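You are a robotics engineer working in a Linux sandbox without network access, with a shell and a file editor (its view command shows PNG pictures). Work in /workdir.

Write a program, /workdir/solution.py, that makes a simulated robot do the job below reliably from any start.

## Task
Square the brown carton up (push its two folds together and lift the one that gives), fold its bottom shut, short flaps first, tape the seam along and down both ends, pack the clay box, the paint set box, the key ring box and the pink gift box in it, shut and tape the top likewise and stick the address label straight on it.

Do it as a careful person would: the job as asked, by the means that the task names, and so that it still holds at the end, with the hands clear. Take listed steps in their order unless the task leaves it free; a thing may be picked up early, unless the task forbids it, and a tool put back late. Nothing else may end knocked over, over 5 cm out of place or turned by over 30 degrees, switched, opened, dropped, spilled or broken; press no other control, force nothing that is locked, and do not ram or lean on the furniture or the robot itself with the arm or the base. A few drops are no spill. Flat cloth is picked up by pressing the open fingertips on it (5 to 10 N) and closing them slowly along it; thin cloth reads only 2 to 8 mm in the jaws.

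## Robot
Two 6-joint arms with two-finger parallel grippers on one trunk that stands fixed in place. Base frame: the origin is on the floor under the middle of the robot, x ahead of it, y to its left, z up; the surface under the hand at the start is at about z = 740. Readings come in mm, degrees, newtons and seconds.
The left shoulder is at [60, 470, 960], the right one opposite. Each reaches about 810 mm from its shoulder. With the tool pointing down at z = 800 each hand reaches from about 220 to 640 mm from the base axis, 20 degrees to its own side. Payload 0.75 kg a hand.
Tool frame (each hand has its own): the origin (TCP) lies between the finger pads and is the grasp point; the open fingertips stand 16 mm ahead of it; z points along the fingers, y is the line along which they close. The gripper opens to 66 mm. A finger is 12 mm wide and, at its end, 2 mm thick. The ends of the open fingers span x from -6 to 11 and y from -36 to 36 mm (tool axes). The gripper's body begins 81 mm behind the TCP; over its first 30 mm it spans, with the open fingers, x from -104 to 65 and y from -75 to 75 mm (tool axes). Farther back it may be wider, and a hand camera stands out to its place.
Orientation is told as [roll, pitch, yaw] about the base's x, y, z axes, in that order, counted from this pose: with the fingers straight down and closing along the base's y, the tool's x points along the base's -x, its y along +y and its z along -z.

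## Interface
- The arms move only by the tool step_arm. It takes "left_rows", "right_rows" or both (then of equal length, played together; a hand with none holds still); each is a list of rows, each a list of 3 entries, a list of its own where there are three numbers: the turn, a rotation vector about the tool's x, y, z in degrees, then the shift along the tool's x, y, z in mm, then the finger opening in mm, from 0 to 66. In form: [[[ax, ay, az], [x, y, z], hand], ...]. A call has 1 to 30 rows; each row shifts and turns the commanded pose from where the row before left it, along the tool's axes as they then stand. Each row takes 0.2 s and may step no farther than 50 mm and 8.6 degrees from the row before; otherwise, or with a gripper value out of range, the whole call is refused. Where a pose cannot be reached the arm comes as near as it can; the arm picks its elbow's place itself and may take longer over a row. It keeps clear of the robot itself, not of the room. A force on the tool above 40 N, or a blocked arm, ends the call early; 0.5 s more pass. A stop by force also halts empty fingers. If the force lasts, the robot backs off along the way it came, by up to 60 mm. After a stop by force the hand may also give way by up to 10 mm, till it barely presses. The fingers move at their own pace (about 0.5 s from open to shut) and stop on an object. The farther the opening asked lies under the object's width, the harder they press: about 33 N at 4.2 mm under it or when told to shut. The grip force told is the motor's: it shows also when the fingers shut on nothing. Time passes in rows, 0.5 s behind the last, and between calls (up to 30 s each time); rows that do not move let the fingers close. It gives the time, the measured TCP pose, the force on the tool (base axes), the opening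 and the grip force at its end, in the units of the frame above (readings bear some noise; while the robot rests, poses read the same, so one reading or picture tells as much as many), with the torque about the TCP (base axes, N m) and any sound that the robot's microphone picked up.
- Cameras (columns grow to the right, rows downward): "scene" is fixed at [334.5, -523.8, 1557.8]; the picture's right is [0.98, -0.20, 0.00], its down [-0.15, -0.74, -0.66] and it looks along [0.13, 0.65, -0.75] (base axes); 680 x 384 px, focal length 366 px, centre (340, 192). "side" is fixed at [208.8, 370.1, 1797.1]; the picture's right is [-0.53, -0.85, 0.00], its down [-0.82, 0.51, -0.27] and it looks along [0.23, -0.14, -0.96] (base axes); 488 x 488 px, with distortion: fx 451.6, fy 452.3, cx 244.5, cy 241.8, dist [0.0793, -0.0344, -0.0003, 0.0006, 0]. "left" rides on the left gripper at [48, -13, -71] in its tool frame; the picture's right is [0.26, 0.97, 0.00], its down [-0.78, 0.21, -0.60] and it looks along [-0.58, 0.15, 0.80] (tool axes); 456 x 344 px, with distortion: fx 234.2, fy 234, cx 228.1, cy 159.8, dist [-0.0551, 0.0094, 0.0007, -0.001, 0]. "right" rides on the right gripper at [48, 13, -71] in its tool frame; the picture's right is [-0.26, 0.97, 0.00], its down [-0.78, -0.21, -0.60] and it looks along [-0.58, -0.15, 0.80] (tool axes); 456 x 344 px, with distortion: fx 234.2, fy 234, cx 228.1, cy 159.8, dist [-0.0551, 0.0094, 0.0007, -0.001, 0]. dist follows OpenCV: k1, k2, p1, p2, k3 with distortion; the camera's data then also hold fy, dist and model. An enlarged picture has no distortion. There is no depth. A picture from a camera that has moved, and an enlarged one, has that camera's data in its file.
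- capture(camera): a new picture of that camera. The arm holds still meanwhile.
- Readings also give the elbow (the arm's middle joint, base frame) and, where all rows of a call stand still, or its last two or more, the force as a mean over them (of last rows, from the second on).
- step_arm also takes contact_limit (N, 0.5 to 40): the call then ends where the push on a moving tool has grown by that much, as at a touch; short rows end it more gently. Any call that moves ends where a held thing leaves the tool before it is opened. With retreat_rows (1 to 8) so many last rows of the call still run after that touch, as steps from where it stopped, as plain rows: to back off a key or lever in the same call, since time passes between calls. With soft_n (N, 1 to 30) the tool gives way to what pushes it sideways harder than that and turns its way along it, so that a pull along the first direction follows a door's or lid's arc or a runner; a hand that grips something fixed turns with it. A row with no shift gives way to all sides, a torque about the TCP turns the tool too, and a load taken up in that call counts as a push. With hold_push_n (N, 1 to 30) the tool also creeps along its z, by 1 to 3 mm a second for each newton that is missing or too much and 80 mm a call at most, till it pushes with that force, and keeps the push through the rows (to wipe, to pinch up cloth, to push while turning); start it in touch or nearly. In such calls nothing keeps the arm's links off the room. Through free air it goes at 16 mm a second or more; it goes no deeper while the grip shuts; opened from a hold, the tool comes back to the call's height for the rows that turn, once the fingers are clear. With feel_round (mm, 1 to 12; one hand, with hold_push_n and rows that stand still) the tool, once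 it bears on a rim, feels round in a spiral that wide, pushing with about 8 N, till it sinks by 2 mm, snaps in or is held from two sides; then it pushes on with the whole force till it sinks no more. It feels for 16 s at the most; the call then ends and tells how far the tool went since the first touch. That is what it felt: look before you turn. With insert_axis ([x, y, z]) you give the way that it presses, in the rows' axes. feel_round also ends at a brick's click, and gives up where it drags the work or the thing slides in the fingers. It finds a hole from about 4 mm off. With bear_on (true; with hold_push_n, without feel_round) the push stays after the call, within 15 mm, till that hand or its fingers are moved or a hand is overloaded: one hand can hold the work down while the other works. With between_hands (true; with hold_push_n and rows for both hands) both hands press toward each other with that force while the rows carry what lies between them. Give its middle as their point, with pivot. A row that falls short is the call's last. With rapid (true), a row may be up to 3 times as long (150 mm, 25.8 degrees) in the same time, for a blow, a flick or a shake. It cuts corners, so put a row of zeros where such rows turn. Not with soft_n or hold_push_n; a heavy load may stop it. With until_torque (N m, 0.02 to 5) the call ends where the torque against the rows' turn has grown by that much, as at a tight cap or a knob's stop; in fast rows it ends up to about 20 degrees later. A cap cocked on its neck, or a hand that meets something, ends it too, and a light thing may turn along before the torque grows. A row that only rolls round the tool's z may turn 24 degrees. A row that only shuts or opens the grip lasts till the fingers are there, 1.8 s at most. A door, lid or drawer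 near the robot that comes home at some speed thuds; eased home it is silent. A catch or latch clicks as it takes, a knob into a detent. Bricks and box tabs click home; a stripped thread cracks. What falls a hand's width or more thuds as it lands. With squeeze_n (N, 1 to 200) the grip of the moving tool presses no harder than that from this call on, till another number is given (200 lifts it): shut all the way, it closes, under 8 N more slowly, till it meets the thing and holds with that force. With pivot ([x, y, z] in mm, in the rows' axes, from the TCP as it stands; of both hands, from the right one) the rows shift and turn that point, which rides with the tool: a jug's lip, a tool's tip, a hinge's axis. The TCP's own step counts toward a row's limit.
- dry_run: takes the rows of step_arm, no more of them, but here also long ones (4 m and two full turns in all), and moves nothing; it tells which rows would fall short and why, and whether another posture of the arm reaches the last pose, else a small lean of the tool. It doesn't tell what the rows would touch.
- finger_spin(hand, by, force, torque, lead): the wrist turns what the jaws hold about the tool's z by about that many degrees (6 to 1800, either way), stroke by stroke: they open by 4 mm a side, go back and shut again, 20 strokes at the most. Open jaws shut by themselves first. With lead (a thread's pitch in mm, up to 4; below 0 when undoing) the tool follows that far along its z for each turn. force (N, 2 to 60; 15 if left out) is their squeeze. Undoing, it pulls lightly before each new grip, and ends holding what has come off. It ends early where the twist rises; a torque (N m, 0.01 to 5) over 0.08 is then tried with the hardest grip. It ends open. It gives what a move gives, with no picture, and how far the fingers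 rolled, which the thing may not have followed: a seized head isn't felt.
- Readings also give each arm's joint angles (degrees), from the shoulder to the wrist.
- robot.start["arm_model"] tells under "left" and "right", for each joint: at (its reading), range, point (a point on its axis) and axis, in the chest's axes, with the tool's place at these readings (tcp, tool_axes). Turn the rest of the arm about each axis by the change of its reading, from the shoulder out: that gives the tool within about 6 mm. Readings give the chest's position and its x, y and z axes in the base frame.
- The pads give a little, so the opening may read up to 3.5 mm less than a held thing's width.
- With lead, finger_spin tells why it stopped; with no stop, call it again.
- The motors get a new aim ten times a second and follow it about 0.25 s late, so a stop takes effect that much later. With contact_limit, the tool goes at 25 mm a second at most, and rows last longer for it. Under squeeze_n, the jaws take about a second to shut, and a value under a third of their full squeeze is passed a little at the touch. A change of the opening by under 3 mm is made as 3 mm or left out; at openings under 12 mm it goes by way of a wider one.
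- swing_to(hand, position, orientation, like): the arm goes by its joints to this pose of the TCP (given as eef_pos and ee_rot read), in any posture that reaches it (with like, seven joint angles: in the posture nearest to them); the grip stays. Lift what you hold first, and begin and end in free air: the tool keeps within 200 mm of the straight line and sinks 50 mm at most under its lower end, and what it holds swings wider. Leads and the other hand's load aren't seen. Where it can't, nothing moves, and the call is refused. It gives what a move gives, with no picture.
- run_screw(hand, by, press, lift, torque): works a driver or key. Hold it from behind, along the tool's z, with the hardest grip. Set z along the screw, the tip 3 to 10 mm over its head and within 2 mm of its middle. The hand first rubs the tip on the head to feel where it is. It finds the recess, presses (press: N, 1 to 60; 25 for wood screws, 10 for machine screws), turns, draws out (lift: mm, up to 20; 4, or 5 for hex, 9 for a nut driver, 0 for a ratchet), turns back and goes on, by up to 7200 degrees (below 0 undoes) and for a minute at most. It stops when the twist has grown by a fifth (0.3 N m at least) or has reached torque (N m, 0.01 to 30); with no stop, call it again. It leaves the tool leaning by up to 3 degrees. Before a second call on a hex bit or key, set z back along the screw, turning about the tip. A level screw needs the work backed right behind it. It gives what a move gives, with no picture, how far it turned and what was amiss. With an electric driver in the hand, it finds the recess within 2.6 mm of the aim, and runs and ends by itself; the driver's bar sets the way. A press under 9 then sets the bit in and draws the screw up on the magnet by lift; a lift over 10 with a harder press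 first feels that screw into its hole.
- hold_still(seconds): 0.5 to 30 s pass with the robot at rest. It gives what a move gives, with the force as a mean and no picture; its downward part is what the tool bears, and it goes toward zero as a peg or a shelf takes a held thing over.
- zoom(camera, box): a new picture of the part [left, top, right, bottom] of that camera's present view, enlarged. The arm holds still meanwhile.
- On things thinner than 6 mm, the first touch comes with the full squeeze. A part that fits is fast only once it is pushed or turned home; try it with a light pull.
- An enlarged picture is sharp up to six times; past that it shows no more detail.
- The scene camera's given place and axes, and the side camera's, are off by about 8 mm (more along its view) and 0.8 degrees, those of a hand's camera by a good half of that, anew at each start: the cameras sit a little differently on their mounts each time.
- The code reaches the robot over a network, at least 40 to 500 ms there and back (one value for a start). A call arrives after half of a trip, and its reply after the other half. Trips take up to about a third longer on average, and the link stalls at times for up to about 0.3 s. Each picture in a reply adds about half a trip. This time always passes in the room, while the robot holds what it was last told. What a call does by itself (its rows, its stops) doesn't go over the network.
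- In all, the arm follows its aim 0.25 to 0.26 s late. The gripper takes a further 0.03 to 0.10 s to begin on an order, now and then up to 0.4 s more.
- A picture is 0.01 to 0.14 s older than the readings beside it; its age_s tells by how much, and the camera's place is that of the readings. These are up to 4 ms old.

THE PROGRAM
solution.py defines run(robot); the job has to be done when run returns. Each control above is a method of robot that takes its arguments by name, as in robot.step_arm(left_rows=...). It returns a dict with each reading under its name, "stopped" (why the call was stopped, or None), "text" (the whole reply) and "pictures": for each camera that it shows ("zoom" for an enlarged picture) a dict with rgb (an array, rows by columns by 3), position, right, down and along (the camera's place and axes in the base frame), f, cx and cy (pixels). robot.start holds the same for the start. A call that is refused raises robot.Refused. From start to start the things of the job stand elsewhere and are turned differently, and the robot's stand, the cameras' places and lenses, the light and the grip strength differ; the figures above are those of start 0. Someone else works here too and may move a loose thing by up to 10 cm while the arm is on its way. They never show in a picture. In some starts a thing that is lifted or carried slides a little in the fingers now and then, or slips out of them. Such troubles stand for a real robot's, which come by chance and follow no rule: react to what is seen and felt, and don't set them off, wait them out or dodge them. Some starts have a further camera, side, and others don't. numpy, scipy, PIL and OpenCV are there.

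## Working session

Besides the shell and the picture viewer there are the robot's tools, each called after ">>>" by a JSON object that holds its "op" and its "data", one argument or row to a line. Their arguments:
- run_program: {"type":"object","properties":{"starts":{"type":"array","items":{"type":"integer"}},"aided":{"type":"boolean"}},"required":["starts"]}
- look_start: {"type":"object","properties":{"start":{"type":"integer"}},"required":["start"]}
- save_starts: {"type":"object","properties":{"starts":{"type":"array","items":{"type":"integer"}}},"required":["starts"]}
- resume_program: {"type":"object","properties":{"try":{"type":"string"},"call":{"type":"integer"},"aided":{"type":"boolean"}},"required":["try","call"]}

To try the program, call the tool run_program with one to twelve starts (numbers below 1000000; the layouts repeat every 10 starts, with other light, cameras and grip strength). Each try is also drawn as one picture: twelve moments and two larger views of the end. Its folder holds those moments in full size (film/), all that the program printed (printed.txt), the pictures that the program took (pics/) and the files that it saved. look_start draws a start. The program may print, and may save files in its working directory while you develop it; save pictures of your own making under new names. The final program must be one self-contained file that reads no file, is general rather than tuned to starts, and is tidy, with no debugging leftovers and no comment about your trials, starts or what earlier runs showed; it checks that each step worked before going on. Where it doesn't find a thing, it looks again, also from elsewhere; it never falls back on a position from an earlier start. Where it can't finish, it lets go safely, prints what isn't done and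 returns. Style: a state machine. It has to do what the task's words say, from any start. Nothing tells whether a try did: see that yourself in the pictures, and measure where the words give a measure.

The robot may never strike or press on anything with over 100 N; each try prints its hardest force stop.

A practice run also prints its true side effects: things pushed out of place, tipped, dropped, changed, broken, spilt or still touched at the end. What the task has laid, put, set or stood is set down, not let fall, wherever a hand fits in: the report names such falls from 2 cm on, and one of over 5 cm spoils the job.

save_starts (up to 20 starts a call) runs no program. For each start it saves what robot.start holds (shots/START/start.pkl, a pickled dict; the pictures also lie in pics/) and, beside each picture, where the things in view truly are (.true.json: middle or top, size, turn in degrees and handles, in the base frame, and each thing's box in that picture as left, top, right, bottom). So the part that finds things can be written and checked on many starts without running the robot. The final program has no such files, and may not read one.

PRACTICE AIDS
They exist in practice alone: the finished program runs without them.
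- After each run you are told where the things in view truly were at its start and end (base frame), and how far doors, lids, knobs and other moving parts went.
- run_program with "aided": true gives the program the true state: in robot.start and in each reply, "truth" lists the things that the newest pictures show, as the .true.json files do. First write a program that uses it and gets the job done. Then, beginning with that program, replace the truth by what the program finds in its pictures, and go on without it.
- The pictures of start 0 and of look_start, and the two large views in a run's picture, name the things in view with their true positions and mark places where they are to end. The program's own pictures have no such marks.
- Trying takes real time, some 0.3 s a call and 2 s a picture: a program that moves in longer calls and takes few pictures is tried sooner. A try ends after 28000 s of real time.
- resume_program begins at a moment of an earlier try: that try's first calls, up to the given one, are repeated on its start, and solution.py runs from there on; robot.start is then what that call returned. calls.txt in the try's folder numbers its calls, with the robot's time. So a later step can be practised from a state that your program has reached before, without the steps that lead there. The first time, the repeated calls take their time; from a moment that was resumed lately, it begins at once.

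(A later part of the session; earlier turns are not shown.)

```bash
cd /workdir/dev/src; sed -n 1,300p g_job.py
```

```text
# ----------------------------------------------------------------------------------------------------- the job

CARTON = 'carton'
BOXES = (CLAY, PAINT, GIFT, KEYS)
SLOTS = {CLAY: (34, 7, 8), PAINT: (-33, 7, -8), GIFT: (34, 43, 0), KEYS: (-33, 39, 0)}  # aside, floor, the hand's tilt
SIGHTS = ((120, 40, 90), (180, 40, 120), (200, 40, -120), (60, 55, 30), (100, 40, -90), (140, 40, -60),
          (140, 40, -30), (80, 40, 90), (80, 40, 120))  # bearing, slope and spin of the left camera in calibrating


def check(condition, complaint):
    if not condition:
        raise Trouble(complaint)


class Job(Rig):
    """Each state does one step, checks it and returns the next state."""

    def __init__(self, robot):
        super().__init__(robot)
        self.carton = None
        self.place = {}  # of the things: x, y, heading, height
        self.tries = 0  # how often the present step has failed
        self.aside = 0  # how far from the middle of the folds the hands take the flat carton
        self.table_error = np.zeros(2)  # how much too high each hand takes the table to be
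        self.front = None  # the table reaches at least this near to the robot
        self.home = None  # where the tape gun belongs
        self.grasp = None  # of the tape gun, while it is held
        self.snug = None  # the jaws' opening while the gun hangs straight
        self.packed = []

    # ---- knowing where things are

    def expect(self, carton):
        self.carton = carton
        self.obstacles[CARTON] = carton.block

    def note(self, name, x):
        self.place[name] = x
        self.obstacles[name] = room_taken(name, x)

    def find(self, name, side, near, reach, views=(), distance=330):
        """Find a thing in the views given; look again from other sides until it is plain to see."""
        views = list(views)
        for bearing, slope in ((180, 85), (200, 55), (140, 60), (250, 65), (100, 70), (None, None)):
            if views:
                result = locate(views, name, near, reach)
                if result.share > .6 and result.count > 45 and result.doubt[:2].max() < 2:
                    return self.note(name, result.x)
                if result.share > .4:
                    near = result.x
            if slope:
                views += self.look(side, vec(*near[:2], KINDS[name].height), bearing * -MIRROR[side], slope, distance)
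        raise Trouble(f'the {name} is not to be seen')

    def see_carton(self, *others, sides=SIDES):
        """Measure the carton, which is as expected or like one of the others, though perhaps shifted."""
        stance = self.carton.stance
        middle = self.carton.block.centre + Z * self.carton.block.half[2] / 2
        spread = (15, 15, 8, 10, .1, .1, .1, .1) if stance == LYING else (15, 15, 8, 8, 20, 20, 20, 20)

        def model(x):
            return Carton(stance, *x).shape

        views = []
        for bearing, slope in ((125, 62), (170, 50), (85, 50)):
            for side in sides:
                views += self.look(side, middle, bearing * -MIRROR[side], slope, 390)
            views += self.close_ups(middle, 520)
            starts = [carton.numbers + np.eye(8)[2] * turn for carton in (self.carton, *others) for turn in (0, -8, 8, -18, 18)]
            result = fit(views, model, search(views, model, starts, kraft, 130, 9), spread, kraft, (16, 12, 8, 5, 3, 3))
            if result.share > .5 and result.doubt[:2].max() < 2:
                self.expect(Carton(stance, *result.x))
                return self.carton
        raise Trouble('the carton is not to be seen')

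    # ---- getting ready

    def calibrate(self):
        self.obstacles = {'things': Block((500, 0, TABLE + 40), (500, 1300, 90))}
        self.park(*SIDES)
        views = [self.picture(name) for name in self.fixed]
        ahead = (SHOULDER[LEFT] + SHOULDER[RIGHT]) / 2 + vec(370, 100, 0)
        x = search(views, lying_carton, [vec(*ahead[:2], a, 2) for a in range(60, 121, 6)], kraft, 160, 13)
        x = fit(views, lying_carton, x, (30, 30, 8, .01), kraft, (20, 12, 8, 6)).x
        middle = Carton(LYING, *x).block.centre
        views = self.close_ups(middle, 520)
        for side in SIDES:
            m = -MIRROR[side]
            for bearing, slope, spin in SIGHTS:
                try:
                    self.go(side, self.viewpoint(side, middle + Y * 15 * m, bearing * m, slope, spin * m, 400))
                except Unreachable:
                    continue
                views.append(self.picture(side))
            self.park(side)
        result = self.fit_errors(views, x)
        check(result.share > .75, 'the pictures of the flat carton do not agree')
        self.expect(Carton(LYING, *result.x[:3], 2))
        return self.survey

    def survey(self):
        for side, names, y in ((LEFT, BOXES + (BOARD,), 420), (RIGHT, (LABEL, GUN), -340)):
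            middle = vec(self.carton.centre[0] + 20, y, TABLE + 30)
            views = []
            for along, bearing in ((-70, 180), (70, 180), (0, 230)):
                views += self.look(side, middle + Y * along, bearing * -MIRROR[side], 85 - abs(bearing - 180) / 2, 370)
            for name in names:
                self.find(name, side, middle - X * 60 * (name == GUN), 190, views)
            self.park(side)
        del self.obstacles['things']
        self.front = max(self.place[GUN][0] - 101, self.carton.centre[0] - 130)
        self.home = self.place[GUN]
        return self.slide

    # ---- squaring up

    def elbow_room(self, pairs):
        blocks = [block for name, block in self.obstacles.items() if name not in (CARTON, GUN)]
        return min(clearance(pose, blocks) for pair in pairs for pose in pair)

    def opened_place(self, aside):
        """Where the carton is to lie once it is open."""
        places = [Carton(LYING, max(395, self.front + 90), self.place[LABEL][1] + dy, 90, 2) for dy in range(270, 229, -8)]
        return max(places, key=lambda place: min(14, self.elbow_room(chisels(place, a, aside) for a in (60, 100))))

    def room_to_open(self, flat, goal, aside):
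        """How far the card and both hands stay from all else if the carton is squared up from this place."""
        rim = flat.block.centre + lattice(-flat.block.half, flat.block.half, 25) @ flat.block.R.T
        return min([self.elbow_room(opening_path(flat, goal, aside, (2, 20, 35)) + [chisels(flat, 2, aside, 7)])]
                   + [block.distance(rim).min() + 4 for block in self.blocks(but=(CARTON, GUN))[1:]])

    def slide(self):
        """Drag the flat carton to where both hands have room at its folds."""
        flat = self.see_carton(*[self.carton.folded(skew=skew) for skew in (2, 25, 50, 75)])
        if flat.skew > 65:
            return self.stand_up
        opened = {aside: self.opened_place(aside) for aside in (0, -15, -30)}

        def room(place, aside):
            return self.room_to_open(place, opened[aside], aside)

        self.aside = max(opened, key=lambda aside: min(room(flat, aside), 10) + aside / 30)
        if room(flat, self.aside) > 5 or flat.skew > 7:
            return self.square
        places = [(Carton(LYING, x, flat.centre[1] + dy, turn, 2), aside) for aside in (0, -30) for turn in (82, 90, 98)
                  for x in np.arange(max(345, self.front + 30), flat.centre[0] + 15, 12) for dy in range(-36, 37, 9)]
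        goal, aside = max(places, key=lambda place: min(room(*place), 16)
                          - norm((place[0].numbers - flat.numbers)[:3] * (1, 1, 2)) / 60)
        if room(goal, aside) < room(flat, self.aside) + 3:
            return self.square
        for side, pose in zip(SIDES, pressers(flat, 0, 45)):
            self.go(side, pose)
        self.move_both(pressers(flat, 0, 8), pressers(flat, 10), step=8)
        self.move_both(pressers(flat.toward(goal, .1), 10, 0, flat), pressers(goal, 10, 0, flat), step=5, turn=1)
        self.move_both(pressers(goal, 0, 3), pressers(goal, 0, 60), step=12)
        self.expect(goal)
        return self.slide

    def chisel_edges(self):
        return np.array([self.arm[side].point(edge) for side, edge in zip(SIDES, CHISEL_EDGES)])

    def part_walls(self):
        """Start the flat carton opening. Its walls part only if the fingertips bear at the height of the hinges."""
        flat, aside = self.carton, self.aside

        def span():
            return norm(np.subtract(*self.chisel_edges()))

        def let_go(complaint):
            self.move_both(chisels(flat, 2, aside, 2, lifts, 0), chisels(flat, 2, aside, 7, lifts + 60, 0), step=8)
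            raise Trouble(complaint)

        self.move_both(chisels(flat, 2, aside, 7, (8, 2), 0), step=12)
        self.move_both(chisels(flat, 2, aside, 7, (-4, -12), 0), step=2.5)
        self.table_error = self.chisel_edges()[:, 2] - TABLE - (1.9, .5)
        lifts = self.table_error + (0, (-.4, -1.6, .8)[self.tries % 3])
        self.move_both(chisels(flat, 2, aside, 7, lifts + (2, 3), 0), chisels(flat, 2, aside, 6, lifts, 0), step=3)
        self.settle(*SIDES, within=1)
        self.move_both(chisels(flat, 2, aside, -2.5, lifts, 0), chisels(flat, 2, aside, -2.5, lifts, .3), step=2)
        if span() < LENGTH + WIDTH - 7:
            let_go('a fingertip has missed its fold')
        self.move_both(chisels(flat, 2, aside, 0, lifts))
        closed = span()
        self.move_both(*[chisels(flat, angle, aside, 0, lifts) for angle in (2.5, 3, 3.5, *range(4, 22))])
        if closed < LENGTH + WIDTH - 12 or not 3 < closed - span() < 16:
            self.move_both(*[chisels(flat, angle, aside, 0, lifts, .3 + angle / 60) for angle in range(20, 1, -2)])
            let_go('the walls did not part')

    def square(self):
        """Push the folds together, lift the one that gives, and bend the walls past square so that they stay open."""
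        flat, goal, aside = self.carton, self.opened_place(self.aside), self.aside
        first = flat.skew if flat.skew > 7 else 2
        for side, pose in zip(SIDES, chisels(flat, first, aside, 7, (60, 60), 0)):
            self.go(side, pose)
        if first == 2:
            self.part_walls()
        else:
            self.move_both(chisels(flat, first, aside, 7, self.table_error, 0), step=8)
            self.settle(*SIDES)
            self.move_both(chisels(flat, first, aside, -2, self.table_error, .3), step=2)
        lifts = self.table_error + (1, 0)
        self.move_both(*opening_path(flat, goal, aside, np.arange(max(first, 20) + 2, 102, 2.5), lifts))
        self.shift(LEFT, goal.t * 12 + Z * 12, goal.t * 30 + Z * 60, goal.t * 70 + Z * 70, step=12)
        self.move(RIGHT, *[chisels(goal, angle, aside)[1] for angle in (*range(104, 133, 4), *range(128, 99, -4))])
        self.move(RIGHT, *[chisels(goal, angle, aside, 2, (0, -3), 0)[1] for angle in range(96, 71, -3)], step=4)
        self.shift(RIGHT, Z * 50 - goal.t * 40)
        self.expect(goal.folded(skew=74))
        return self.slide

    def stand_up(self):
        """Pinch the top wall by its bottom flap and tip the tube on end, bottom up."""
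        lying = self.carton
        goal = Carton(UPTURNED, max(385, self.front + 60), 32, 108, 74)
        start = lying.point(70 - WIDTH * cos(lying.skew), -47, TABLE + CARD + WIDTH * sin(lying.skew) + CARD / 2)
        end = goal.point(70 - WIDTH / 2 * cos(goal.skew), WIDTH / 2 * sin(goal.skew) + CARD / 2, goal.short_hinge - 1)

        def hand(point, pitch, jaw, carton=lying):
            return placed(point, axes_zx(carton.w * cos(pitch) - Z * sin(pitch), carton.t), jaw)

        self.park(RIGHT)
        self.go(LEFT, hand(start - lying.w * 110 + Z * 60, 18, 44))
        self.move(LEFT, *[hand(start - lying.w * back, pitch, 44) for back, pitch in ((95, 18), (22, 15), (0, 7))], step=12)
        self.grip(LEFT, 0)
        check(1 < self.left.opening < 8, 'the wall is not between the fingers')
        path = []
        for share in np.linspace(0, 1, 18):
            pitch = 7 + 83 * share
            point = (start + (end - start) * share) * (1, 1, 0) + Z * (TABLE + 14 + 172 * sin(pitch) + 150 * cos(pitch))
            path.append(hand(point, pitch, 0, lying.toward(goal, share)))
        self.move(LEFT, *path, step=12, turn=4)
        self.move(LEFT, hand(end, 90, 0, goal), step=4)
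        self.grip(LEFT, 24)
        self.move(LEFT, hand(end + Z * 40, 90, 24, goal),
                  placed(end + Z * 100 + goal.t * 20, axes_zx(leaning(goal.t, 20), goal.t)), step=10)
        self.expect(goal)
        return self.true_up

    def true_up(self):
        """Twist the skewed tube past square, so that it springs back to nearly square."""
        carton = self.see_carton(self.carton.folded(skew=84))
        if carton.skew > 81:
            return self.crease
        for side, pose in zip(SIDES, end_holders(carton, carton.skew, 36)):
            self.go(side, raised(side, pose, 105))
        self.move_both([pose.shifted(Z * 60) for pose in end_holders(carton, carton.skew, 36)],
                       end_holders(carton, carton.skew, 36), *[end_holders(carton, carton.skew, 0)] * 3, step=12)
        check(all(1 < arm.opening < 8 for arm in self.arm.values()), 'an end wall is not between the fingers')
        self.move_both(end_holders(carton, 120, 0), end_holders(carton, 90, 0), turn=3)
        out = [pose.shifted(Z * 60) for pose in end_holders(carton, 90, 36)]
        self.move_both(*[end_holders(carton, 90, 36)] * 3, out, [raised(*hand, 45) for hand in zip(SIDES, out)], step=12)
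        self.expect(carton.folded(skew=84))
        return self.true_up

    # ---- folding an end shut

    def taping_place(self):
        label = self.place[LABEL]
        return Carton(self.carton.stance, max(420, self.front + 95), label[1] + 218, 141, *self.carton.numbers[3:])

    def crease(self):
        """Fold both short flaps right against their walls, so that they stay flat, and carry the carton to the tape."""
        carton, goal = self.carton, self.taping_place()
        for side, pose in zip(SIDES, straddlers(carton, -52, -55)):
            self.go(side, raised(side, pose, 50))
        way = ((-48, -55), (-38, -55), (-10, -48), (6, -30), (9, 0), (9, 32))
        self.move_both(*[straddlers(carton, inside, depth) for inside, depth in way], step=9)
        self.move_both(*[straddlers(carton, 4, 32, 0)] * 4)
        check(all(4.5 < arm.opening < 14 for arm in self.arm.values()), 'a short flap is not folded against its wall')
        self.move_both(*[straddlers(carton.toward(goal, k), 4, 32 - 4 * (k < 1), 0) for k in np.linspace(0, 1, 9)],
                       step=9, turn=3)
        out = straddlers(goal, 9, -10)
        self.move_both(*[straddlers(goal, 9, 32)] * 3, out, [raised(*hand, 80, 20) for hand in zip(SIDES, out)], step=12)
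        self.expect(goal.folded(100, carton.flaps[1], 100, carton.flaps[3]))
        return self.shut

    def shut(self):
        """Fold both long flaps down, and hand them over to the left hand alone."""
        carton = self.see_carton()
        first = min(carton.flaps[1], carton.flaps[3])
        ready = folders(carton, first - 17, 88) if first < -25 else folders(carton, first, 62, 24)
        for side, pose in zip(SIDES, ready):
            self.go(side, raised(side, pose, 50, 12))
        self.move_both(ready, step=12)
        self.move_both(folders(carton, first, 65 if first < -25 else 50, 4), step=6)
        self.move_both(*[folders(carton, angle, np.interp(angle, (-55, -24), (65, 50)), -2, min(9, 2 + (angle - first) / 3.5))
                         for angle in np.append(np.arange(first + 4, 90, 4), 92)])
        check(max(arm.point(TIP)[2] for arm in self.arm.values()) < carton.top + 9, 'the long flaps do not go down')
        self.move(LEFT, *[folders(carton, angle)[0] for angle in range(85, 10, -10)])
        self.shift(LEFT, carton.w * 20 + Z * 35)
        self.expect(carton.folded(100, 40, 100, 90))
        carton = self.see_carton(sides=(LEFT,))
        self.go(LEFT, seam_holder(carton, 32, 88))
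        self.move(LEFT, seam_holder(carton, 32, 43), seam_holder(carton, 10, 24, 5), seam_holder(carton, 0, 6, 9),
                  seam_holder(carton, 0, 2, 24), step=6)
        self.shift(RIGHT, ZERO, Z * 40 - carton.w * 60)
        self.expect(carton.folded(100, 90, 100, 90))
        check(self.left.point(TIP)[2] < carton.top + 8, 'the long flaps are not held shut')
        return self.fetch_gun

    # ---- taping
```

```bash
cd /workdir/dev/src; sed -n 300,600p g_job.py; cat z_run.py; cat ../wrap.py ../wrap2.py; cat ../mk.sh; cat /tmp/x.py
```

```text
    # ---- taping

    def hold_gun(self, grasp):
        self.grasp, arm = grasp, self.right
        arm.spot, arm.load = grasp.point(ROLLER), (GUN_MASS, grasp.point(GUN_CENTRE))
        arm.held = np.column_stack([grasp.point(GUN_BALLS[:, :3]), GUN_BALLS[:, 3]])

    def roll(self, *stops, step=6, turn=2.5):
        self.move(RIGHT, *[taping(self.carton, self.grasp, *stop) for stop in stops], step=step, turn=turn)
        check(16 < self.right.opening < 32, 'the tape gun has left the hand')

    def roller_height(self):
        return self.right.point(self.right.spot)[2] - self.carton.top

    def see_grasp(self):
        """Measure how the gun sits in the hand."""
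        hand = self.right.pose
        views = [self.picture(RIGHT), self.picture(LEFT)] + self.close_ups(self.right.point(self.right.load[1]), 420)

        def model(x):
            gun = Grasp(*x).gun
            return posed(KINDS[GUN].shape, hand.p + hand.R @ gun.p, hand.R @ gun.R)

        result = fit(views, model, self.grasp, (6, 8, 3, 1), red, (14, 9, 5, 3, 3), step=4)
        self.hold_gun(Grasp(*result.x[:3]))
        self.snug = self.right.opening

    def gun_yaw(self, place):
        """The heading nearest to the gun's with which the wrist can take it."""
        for yaw in np.arange(place[2], place[2] - 25, -1):
            if self.right.postures(propping(place, yaw, Grasp(), 0)[0], 1, 4):
                return yaw
        raise Unreachable('the hand cannot turn to the tape gun')

    def fetch_gun(self):
        self.find(GUN, RIGHT, self.place[GUN], 130)
        place = self.place[GUN]
        path = propping(place, self.gun_yaw(place), Grasp(), -1)
        self.go(RIGHT, path[0].shifted(Z * 70).having(jaw=50))
        self.move(RIGHT, path[0].having(jaw=50), step=8)
        self.settle(RIGHT)
        self.grip(RIGHT, 0)
        check(18 < self.right.opening < 25, 'the handle is not between the fingers')
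        del self.obstacles[GUN]
        self.right.load = (.4, NIP)
        self.move(RIGHT, *path[1:], step=12)
        self.hold_gun(Grasp())
        self.shift(RIGHT, Z * 60, step=12)
        self.play({RIGHT: joint_path(self.right, [self.right.posture, GUN_UP, GATES[1]], 0, 30, 5)})
        self.swing(RIGHT, GATES[-1])
        return self.tape_first_end

    def carry_gun(self, *stop):
        q = self.right.solve(taping(self.carton, self.grasp, *stop), GATES[-1])
        self.play({RIGHT: joint_path(self.right, [self.right.posture, q], 0, 30, 5)})

    def press_wall(self, end, stops, roll):
        """Roll the tape on to an end wall. The gun gives way in the jaws meanwhile, which their opening tells."""
        sag = 4

        def press(s, height, lean, push, **pace):
            self.roll((s * end, height + sag, lean * end, -self.carton.t * end * push, 3 * end, roll), **pace)
            self.hold_gun(self.grasp._replace(give=-end * 4.3 * max(0, self.right.opening - self.snug)))
            return self.heard('rip')

        press(142, *stops[0], 0, step=8)
        press(128, *stops[0], 0, step=3)
        push, rips = 2.5, 0
        for height, lean in stops:
            for _ in range(8):
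                ripped = press(125, height, lean, push, step=3, turn=1.5)
                miss = self.roller_height() - height
                sag -= .5 * miss
                rips += ripped
                if abs(miss) < 6 and (ripped or rips and push > 8):
                    break
                push = min(push + 1.5, 10)
        press(125, *stops[-1], 1.5, step=3)
        press(138, *stops[-1], 0, step=3)
        check(rips, 'no tape came off on an end wall')

    def tape_first_end(self):
        self.carry_gun(-160, 40, -20)
        self.see_grasp()
        self.press_wall(-1, ((-38, 55), (-27, 60), (-14, 64)), -2)
        self.hold_gun(self.grasp._replace(give=0))
        self.roll((-140, 14, -50, ZERO, 0, -6), (-135, 32, -25, ZERO, 0, -10), (-110, 34, 0, ZERO, 0, -10))
        return self.tape_seam

    def tape_seam(self):
        carton = self.carton
        self.see_grasp()
        self.roll((-97, 22, 0), (-97, 11, 0, -Z * 10), step=3)
        height = self.roller_height()
        for s in range(-82, 111, 16):
            if s == -2:
                self.shift(LEFT, ZERO, Z * 40, Z * 20 + carton.w * 170)
            self.roll((s, height, max(0, s / 4), -Z * 12))
        self.roll(*[(105, height, 48 - 2 * push, -Z * push) for push in np.arange(9.5, 4, -.7)])
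        self.go(LEFT, top_holder(carton, 35).shifted(carton.w * 40))
        self.move(LEFT, top_holder(carton, 8))
        self.move(LEFT, top_holder(carton, 2, 24), step=5)
        self.roll((104, 30, 45), (140, 30, 60, ZERO, 3))
        return self.tape_last_end

    def tape_last_end(self):
        self.press_wall(1, ((-14, 68), (-27, 63), (-39, 58)), 3)
        self.roll((144, 0, 54, ZERO, 4), (190, 45, 42, ZERO, 6, -5), step=8)
        self.shift(LEFT, ZERO, Z * 50)
        self.park(LEFT)
        self.hold_gun(self.grasp._replace(give=0))
        self.roll((150, 50, 10, ZERO, 0, -8), step=20, turn=4)
        return self.return_gun

    def return_gun(self):
        arm, home = self.right, self.home
        self.see_grasp()
        path = propping(home, self.gun_yaw(home), self.grasp, 1)[::-1]
        self.play({RIGHT: joint_path(arm, [arm.posture, GATES[-1]], 0, 30, 5)})
        self.swing(RIGHT, GATES[1])
        above = arm.solve(path[0].shifted(Z * 60), GUN_UP)
        self.play({RIGHT: joint_path(arm, [arm.posture, GUN_UP, above], 0, 30, 5)})
        self.move(RIGHT, path[0], step=10)
        arm.load, arm.held, arm.spot = (.4, NIP), EMPTY, TIP
        self.move(RIGHT, *path[1:], step=12)
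        arm.load = NO_LOAD
        self.grip(RIGHT, 50)
        self.shift(RIGHT, Z * 80)
        self.note(GUN, home)
        self.find(GUN, RIGHT, home, 130)
        return self.flip if self.carton.stance == UPTURNED else self.fetch_label

    # ---- packing

    def flip(self):
        """Turn the carton over between the hands, in the air."""
        carton = self.see_carton()
        place = Carton(UPTURNED, max(392, self.front + 55), 32, carton.heading)
        low = TABLE + 77

        def hands(at, z, turn, pitch, off=0, push=8):
            return flippers(at, z, turn, pitch, off, push)

        for side, pose, bent in zip(SIDES, hands(carton, 870, 0, 25, 45, 0), (1, -1)):
            self.go(side, pose, bent)
        self.move_both(hands(carton, 846, 0, 28, 25, 0), hands(carton, 842, 0, 28, 3, 0), step=6)
        self.move_both(hands(carton, 842, 0, 28, 0, 4), hands(carton, 842, 0, 28), step=2)
        self.move_both(hands(carton, 870, 0, 20), hands(place, 938, 0, 0), step=10, turn=3)
        self.move_both(*[hands(place, 938, turn, 0) for turn in (45, 90, 135, 180)], turn=5)
        self.move_both(hands(place, 890, 180, 15), hands(place, low + 13, 180, 27), step=10, turn=3)
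        self.move_both(hands(place, low, 180, 27), step=3)
        self.move_both(hands(place, low, 180, 27, 2, 0), hands(place, low + 13, 180, 27, 30, 0), step=5)
        self.move_both(hands(place, low + 80, 180, 20, 60, 0))
        self.expect(Carton(UPRIGHT, *place.numbers[:3]))
        return self.spread

    def spread(self):
        """Bend the long flaps outward, to make room for the hand."""
        carton = self.see_carton(self.carton.folded(0, -55, 0, -55))
        if max(carton.flaps[1], carton.flaps[3]) < -40:
            return self.pack
        for side, pose in zip(SIDES, spreaders(carton, 9, 105)):
            self.go(side, pose)
        self.move_both(spreaders(carton, 16, 60), step=12)
        self.move_both(*[spreaders(carton, angle, 52, np.clip(1 - angle / 4, 0, 7)) for angle in range(5, -121, -5)])
        self.move_both(*[spreaders(carton, angle) for angle in range(-110, -30, 10)])
        self.move_both([arm.aim.shifted(Z * 60) for arm in self.arm.values()])
        self.expect(carton.folded(0, -55, 0, -55))
        return self.spread

    def pack(self):
        """Put the next box in the carton: the two long ones on its floor, the two small ones on those."""
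        name = next((name for name in BOXES if name not in self.packed), None)
        if name is None:
            return self.true_up
        self.park(RIGHT)
        self.find(name, LEFT, self.place[name], 130)
        carton, (x, y, yaw, base), (_, width, height) = self.carton, self.place[name], SIZES[name]
        top = vec(x, y, TABLE + 9 + height + 1)
        way = rot(Z, yaw) @ X
        way *= np.sign(way @ (SHOULDER[LEFT] - top + Y * 100))
        pick = Pose(top, axes_zx(leaning(way, 12), way), 66)
        self.go(LEFT, pick.shifted(Z * 60))
        self.move(LEFT, pick.shifted(Z * 26), step=10)
        self.picture(LEFT)
        self.move(LEFT, pick, step=6)
        self.settle(LEFT)
        self.grip(LEFT, 0)
        check(abs(self.left.opening - width + 1.5) < 5, f'the {name} is not between the fingers')
        del self.obstacles[name]
        self.shift(LEFT, Z * 60)
        self.left.held = np.array([(x, 0, 18, 34) for x in (-30, 0, 30)], float)
        aside, floor, tilt = SLOTS[name]
        put = Pose(carton.point(0, aside - .3 * tilt, TABLE + floor + height + 5 + .4 * abs(tilt)),
                   rot(carton.t, -tilt) @ axes_zx(leaning(carton.t, 12), carton.t), 0)
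        self.go(LEFT, put.shifted(Z * (985 - put.p[2])))
        self.move(LEFT, put.shifted(Z * 25))
        self.move(LEFT, put, step=5)
        check(self.left.opening > 20, f'the {name} has left the hand')
        self.grip(LEFT, width + 8)
        self.left.held = EMPTY
        self.shift(LEFT, Z * 30 - carton.w * tilt / 2, Z * (930 - put.p[2]), step=12)
        self.packed.append(name)
        self.see_carton(sides=(LEFT,))
        return self.pack

    # ---- the label

    def fetch_label(self):
        carton = self.see_carton()
        self.find(LABEL, RIGHT, self.place[LABEL], 130)
        x, y, yaw, _ = self.place[LABEL]
        way = rot(Z, yaw) @ X
        pinch = label_holder(vec(x, y, KINDS[LABEL].height + 4) - way * 57, yaw, 30, 26)
        self.go(RIGHT, pinch.shifted(Z * 40 - way * 45), -1)
        self.move(RIGHT, pinch.shifted(Z * 10 - way * 30), step=10)
        self.settle(RIGHT)
        self.move(RIGHT, pinch, step=5)
        self.settle(RIGHT)
        self.grip(RIGHT, 0)
        self.shift(RIGHT, Z * 12 - way * 5, Z * 23 - way * 7, step=4)
        self.shift(RIGHT, Z * 25 - way * 18, Z * 50, step=6)
        return self.lay_label

    def lay_label(self):
        carton = self.carton

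        def hand(s, height, jaw=0):
            return label_holder(carton.point(s, -28, carton.top + height), carton.heading - 179, 24, jaw)

        self.move(RIGHT, hand(36, 110))
        self.move(RIGHT, hand(36, 85), hand(36, 70), step=6)
        self.settle(RIGHT)
        self.picture(RIGHT)
        self.close_ups(carton.point(0, -28, carton.top + 30), 300)
        self.move(RIGHT, hand(38, 58), hand(44, 42), hand(50, 28), hand(53, 14), step=4)
        self.move(RIGHT, *[hand(54, 14, 14)] * 2, hand(54, 15, 14))
        out = -unit(self.right.aim.R[:, 2] * (1, 1, 0))
        self.shift(RIGHT, out * 22 + Z * 6, out * 15 + Z * 20, step=4)
        self.shift(RIGHT, out * 20 + Z * 60)
        self.park(RIGHT)
        return self.smooth_label

    def smooth_label(self):
        carton = self.see_carton()
        self.park(LEFT)
        R = axes_zx(-Z, carton.t)
        for jaw in (50, 0):
            def hand(s, height, push=0):
                return placed(carton.point(s, -28, carton.top + height), R, jaw, -Z * push)

            self.go(RIGHT, hand(-45, 40))
            self.move(RIGHT, hand(-45, 6), hand(-45, 2, 8), hand(52, 2, 8), hand(52, 6), hand(52, 40), step=7)
        self.park(RIGHT)
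        return None

def run(robot):
    job = Job(robot)
    state = job.calibrate
    while state:
        state = state()


# ---- development wrapper ----
import pickle, os, sys, glob, time, traceback, io
np.set_printoptions(precision=1, suppress=True, linewidth=220)
class _U(pickle.Unpickler):
    def find_class(s, m, n): return globals()[n] if m == '_sol' else super().find_class(m, n)
import types
_m = types.ModuleType('_sol'); sys.modules['_sol'] = _m
for _k, _v in list(globals().items()):
    if isinstance(_v, (type, types.FunctionType)) and getattr(_v, '__module__', None) == globals().get('__name__', 'builtins') or _k in ('Pose', 'Fit', 'Edges'):
        _v.__module__ = '_sol'; setattr(_m, _k, _v)
_D = dict(n=0, truth={}, seen=[], state='', k=0, t=0)
_log = open('log.txt', 'a')
def log(*a): print(_D['n'], *a, file=_log, flush=True)
_call = Arms.call
def _dev_call(s, name, **kw):
    _D['n'] += 1
    try: r = _call(s, name, **kw)
    except Trouble as e:
        log('!!', name, type(e).__name__, e, [(a.side[0], a.pose.p) for a in s.arm.values()]); _notes(s.reply); raise
    if 'time_s' in r: _D['t'] = r['time_s']; _notes(r)
    if r.get('pictures'):
        _D['pic'] = list(r['pictures'].values())[0]; _D['seen'] = r.get('truth', [])
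        for t in _D['seen']: _D['truth'][t['name']] = t
    return r
def _notes(r):
    for ln in r['text'].split('\n'):
        if not ln.startswith(('left_', 'right_', 'time_s', 'chest', 'stops so far', 'head pan', 'right joints', 'left joints')) and ln != r['stopped']: log('  NOTE', ln[:200])
Arms.call = _dev_call
_prepared = Rig.prepared
def _dev_prepared(s, view):
    v = _prepared(s, view); v.n = _D['n']
    if "pic" in _D and "DRY" not in os.environ:
        p = dict(_D['pic']); p['rgb'] = cv2.imencode('.png', p['rgb'])[1]
        with open('views.pkl', 'ab') as f:
            pickle.dump(dict(n=_D['n'], state=_D['state'], camera=v.camera, pic=p, pose=tuple(v.pose[:2]), blind=cv2.imencode('.png', v.blind)[1], truth=_D['seen'],
                             reply={k: x for k, x in s.reply.items() if k not in ('pictures', 'truth', 'text', 'arm_model')}, tool={h: tuple(a.pose[:2]) for h, a in s.arm.items()}), f)
    return v
Rig.prepared = _dev_prepared
def rep(rig, tag, *hs):
    for h in hs or SIDES:
        a = rig.arm[h]; log(tag, h[0], 'p', a.pose.p, 'err', a.pose.p-a.aim.p, 'F', rig.reply[h+'_force'], 'o', a.opening, 'q', a.q.round())

# ---- development driver ----
def _cart(c): return np.round(c.numbers, 1)
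def _truth(*names):
    out = []
    for t in _D['seen']:
        n = t['name']
        if n == 'brown carton': out.append(f"C{t['centre']} y{t['yaw']} t{t['tilt']}")
        elif n.startswith('brown carton') and t.get('now'): out.append(''.join(w[0] for w in n.replace('back', 'Back').split()[2:])+'=%d' % t['now'])
        elif any(k in n for k in names) and 'centre' in t: out.append(f"{n[:9]}{t['centre']} y{t.get('yaw')} t{t.get('tilt')}")
    return ' '.join(out)
_fit = fit
def fit(views, model, x, *a, **k):
    r = _fit(views, model, x, *a, **k); log('   fit', len(views), r.x[:8], 'doubt', r.doubt[:4], 'share %.2f' % r.share, r.count); return r
_see = Job.see_carton
def _dev_see(s, *a, **k):
    try: return _see(s, *a, **k)
    finally: log('   truth', _truth())
Job.see_carton = _dev_see
_note = Job.note
def _dev_note(s, name, x):
    t = _D['truth'].get({GUN: 'red tape gun', BOARD: 'order ware board'}.get(name, name), {}); log('   note', name, x, t.get('centre'), t.get('yaw')); return _note(s, name, x)
Job.note = _dev_note
_part = Job.part_walls
def _dev_part(s):
    try: _part(s)
    finally: log('   table_error', s.table_error)
Job.part_walls = _dev_part
_play = Arms.play
SLOW = {}
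def _dev_play(s, paths, **k):
    n = SLOW.get(_D['state']); f = sys._getframe(1)
    if n and f.f_code.co_name != 'go_posture' and not k:
        count = max(map(len, paths.values()))
        for i in range(0, count, n):
            _dev_play1(s, {h: p[min(i, len(p)-1):i+n] for h, p in paths.items()})
            for cam in s.fixed: s.picture(cam) if cam == 'scene' else None
            log('      ', _truth()); s.close_ups(s.carton.block.centre+Z*80, 420)
    else: _dev_play1(s, paths, **k)
def _dev_play1(s, paths, **k):
    try: return _play(s, paths, **k)
    finally:
        f = sys._getframe(1); names = []
        while f and f.f_code.co_name not in (_D['state'], 'part_walls', 'press_wall'): names.append(f.f_code.co_name); f = f.f_back
        if 'go_posture' not in names:
            log('  L%d' % (f.f_lineno if f else 0), *['%s e%s o%.1f F%s q%s' % (h[0], (s.arm[h].pose.p-s.arm[h].aim.p), s.arm[h].opening, np.round(s.reply[h+'_force']).astype(int), s.arm[h].q[[2, 4]].round().astype(int)) for h in paths])
Arms.play = _dev_play

def _save(job, state):
    d = {k: v for k, v in job.__dict__.items() if k not in ('robot', 'reply')}
    pickle.dump((d, state, {k: v for k, v in _D.items() if k != 'pic'}), open('ck_%d_%s_%.1f.pkl' % (_D['n'], state, _D['t']), 'wb'))
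def _begin(robot):
    if robot.start.get('time_s', 0) > 0:
        job = Job.__new__(Job); job.robot = robot; job.reply = robot.start; job.tries = 0; job.__dict__.update({k: v for k, v in Job(type('R', (), dict(start=pickle.load(open(glob.glob('/workdir/runs/*/start.pkl')[0], 'rb'))))).__dict__.items() if k not in ('robot', 'reply')})
        fs = sorted(glob.glob('/workdir/runs/*/ck_*_%.1f.pkl' % robot.start['time_s']), key=os.path.getmtime)
        d, state, D = pickle.load(open(fs[-1], 'rb')); job.__dict__.update(d); _D.update(D); log('resumed', fs[-1])
        return job, getattr(job, state)
    job = Job(robot); pickle.dump(dict(robot.start), open('start.pkl', 'wb'))
    return job, job.calibrate
def run(robot):
    job, state = _begin(robot); count = {}; last = None
    while state and state.__name__ != STOP:
        _D['state'] = name = state.__name__; count[name] = count.get(name, 0)+1; log('STATE', name, 't', _D['t'])
        if count[name] > (9 if name in ("slide", "pack", "true_up") else 4): break
        if _D['n']: _save(job, name)
        try: state = state()
        except Exception as e:
            log('FAILED', name, repr(e), traceback.format_exc().split('\n')[-8:] if not isinstance(e, Trouble) else ''); print('FAILED', name, repr(e)[:90])
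            if name == 'square' and ('part' in str(e) or 'missed' in str(e)): job.tries += 1; state = job.slide; continue
            break
    else:
        if state: _save(job, state.__name__)
    try:
        for cam in job.fixed: job.picture(cam); log('END', _truth('box', 'label', 'gun'))
        if job.carton: job.close_ups(job.carton.block.centre, 520)
    except Exception as e: log(repr(e))
    print('ended in', _D['state'])
STOP = None
def _true_grasp(s):
    t = _D['truth'].get('red tape gun')
    if not t or 'DRY' in os.environ: return None
    hand = s.right.pose; v = hand.R.T@(vec(*t['centre'])-vec(*t['handles'][0]))
    sl = math.degrees(math.atan2(v[0], v[2])); give = math.degrees(math.atan2(-v[1], math.hypot(v[0], v[2])))-10.25
    G = Grasp(sl, 0, 0, give).gun.R; nip = G.T@(NIP-(hand.R.T@(vec(*t['centre'])-hand.p)-G@vec(52.5, 17, 0)))
    return vec(sl, nip[0], nip[2], give, nip[1])
_see_grasp = Job.see_grasp
def _dev_see_grasp(s):
    _see_grasp(s); t = _true_grasp(s); log('   grasp', np.array(s.grasp), 'true', t, 'o', s.right.opening, 'grip', s.reply['right_grip_force'])
    if TRUE_GRASP and t is not None: s.hold_gun(Grasp(*t[:3]))
Job.see_grasp = _dev_see_grasp
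TRUE_GRASP = False
_roll = Job.roll
def _dev_roll(s, *a, **k):
    _roll(s, *a, **k); c = s.carton; r = s.right.point(s.right.spot)-c.centre
    if 'DRY' not in os.environ: log('      roller s %.0f w %.0f z %.0f' % (r@c.t, r@c.w, r[2]-c.top), 'aim', np.array(a[-1][:3], float), 'push %.1f F %.1f' % (norm(s.right.aim.push), abs(s.right.pressing(c.t))), 'give %.1f' % s.grasp.give, 'dq', s.right.q-s.right.posture, 'RIP'*s.heard('rip'))
Job.roll = _dev_roll
#!/bin/bash
cd /workdir/dev; cat src/*.py "$@" > ../solution.py
TRUE_GRASP=False
STOP='return_gun'
def _exp(self, end, stops, roll):
    sag, s, c = 0, 125, self.carton
    def press(s, height, lean, push, **pace):
        self.roll((s * end, height + sag, lean * end, -c.t * end * push, 3 * end, roll), **pace)
        self.hold_gun(self.grasp._replace(give=-end * 4.0 * max(0, self.right.opening - self.snug)))
        r = self.heard('rip'); self.picture(RIGHT); t = _true_grasp(self); p = self.right.point(Grasp(*t[:4]).point(ROLLER)+Grasp(*t[:4]).gun.R@(-Y*t[4]))-c.centre
        log('   EXP est z %.0f true s %.0f w %.0f z %.0f give %.1f/%.1f slid %.0f F %.1f o %.1f dq6 %.1f' % (self.roller_height(), p@c.t, p@c.w, p[2]-c.top, self.grasp.give, t[3], t[1], self.right.pressing(-c.t*end), self.right.opening, (self.right.q-self.right.posture)[5]), 'RIP'*r)
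        return r
    zs = [-50]*3+list(range(-47, -3, 4)) if end < 0 else [-3]*3+list(range(-7, -52, -4))
    L = lambda z: np.interp(z, (-50, -14), (52, 64) if end < 0 else (56, 68))
    press(142, zs[0], L(zs[0]), 0, step=8); press(127, zs[0], L(zs[0]), 2, step=3)
    for z in zs:
        press(s, z, L(z), 6.5, step=3, turn=1.5); sag -= .5*(self.roller_height()-z); s -= 2*(6.5-self.right.pressing(-c.t*end))
    press(s, z, L(z), 1, step=3); press(140, z, L(z), 0, step=3)
Job.press_wall = _exp
_ret = Job.tape_last_end
def tape_last_end(s):
    n = _ret(s); c = s.carton; s.look(LEFT, c.point(110, 0, c.top-25), 141, 30, 260); s.close_ups(c.point(-110, 0, c.top-25), 250); return n
Job.tape_last_end = tape_last_end
```

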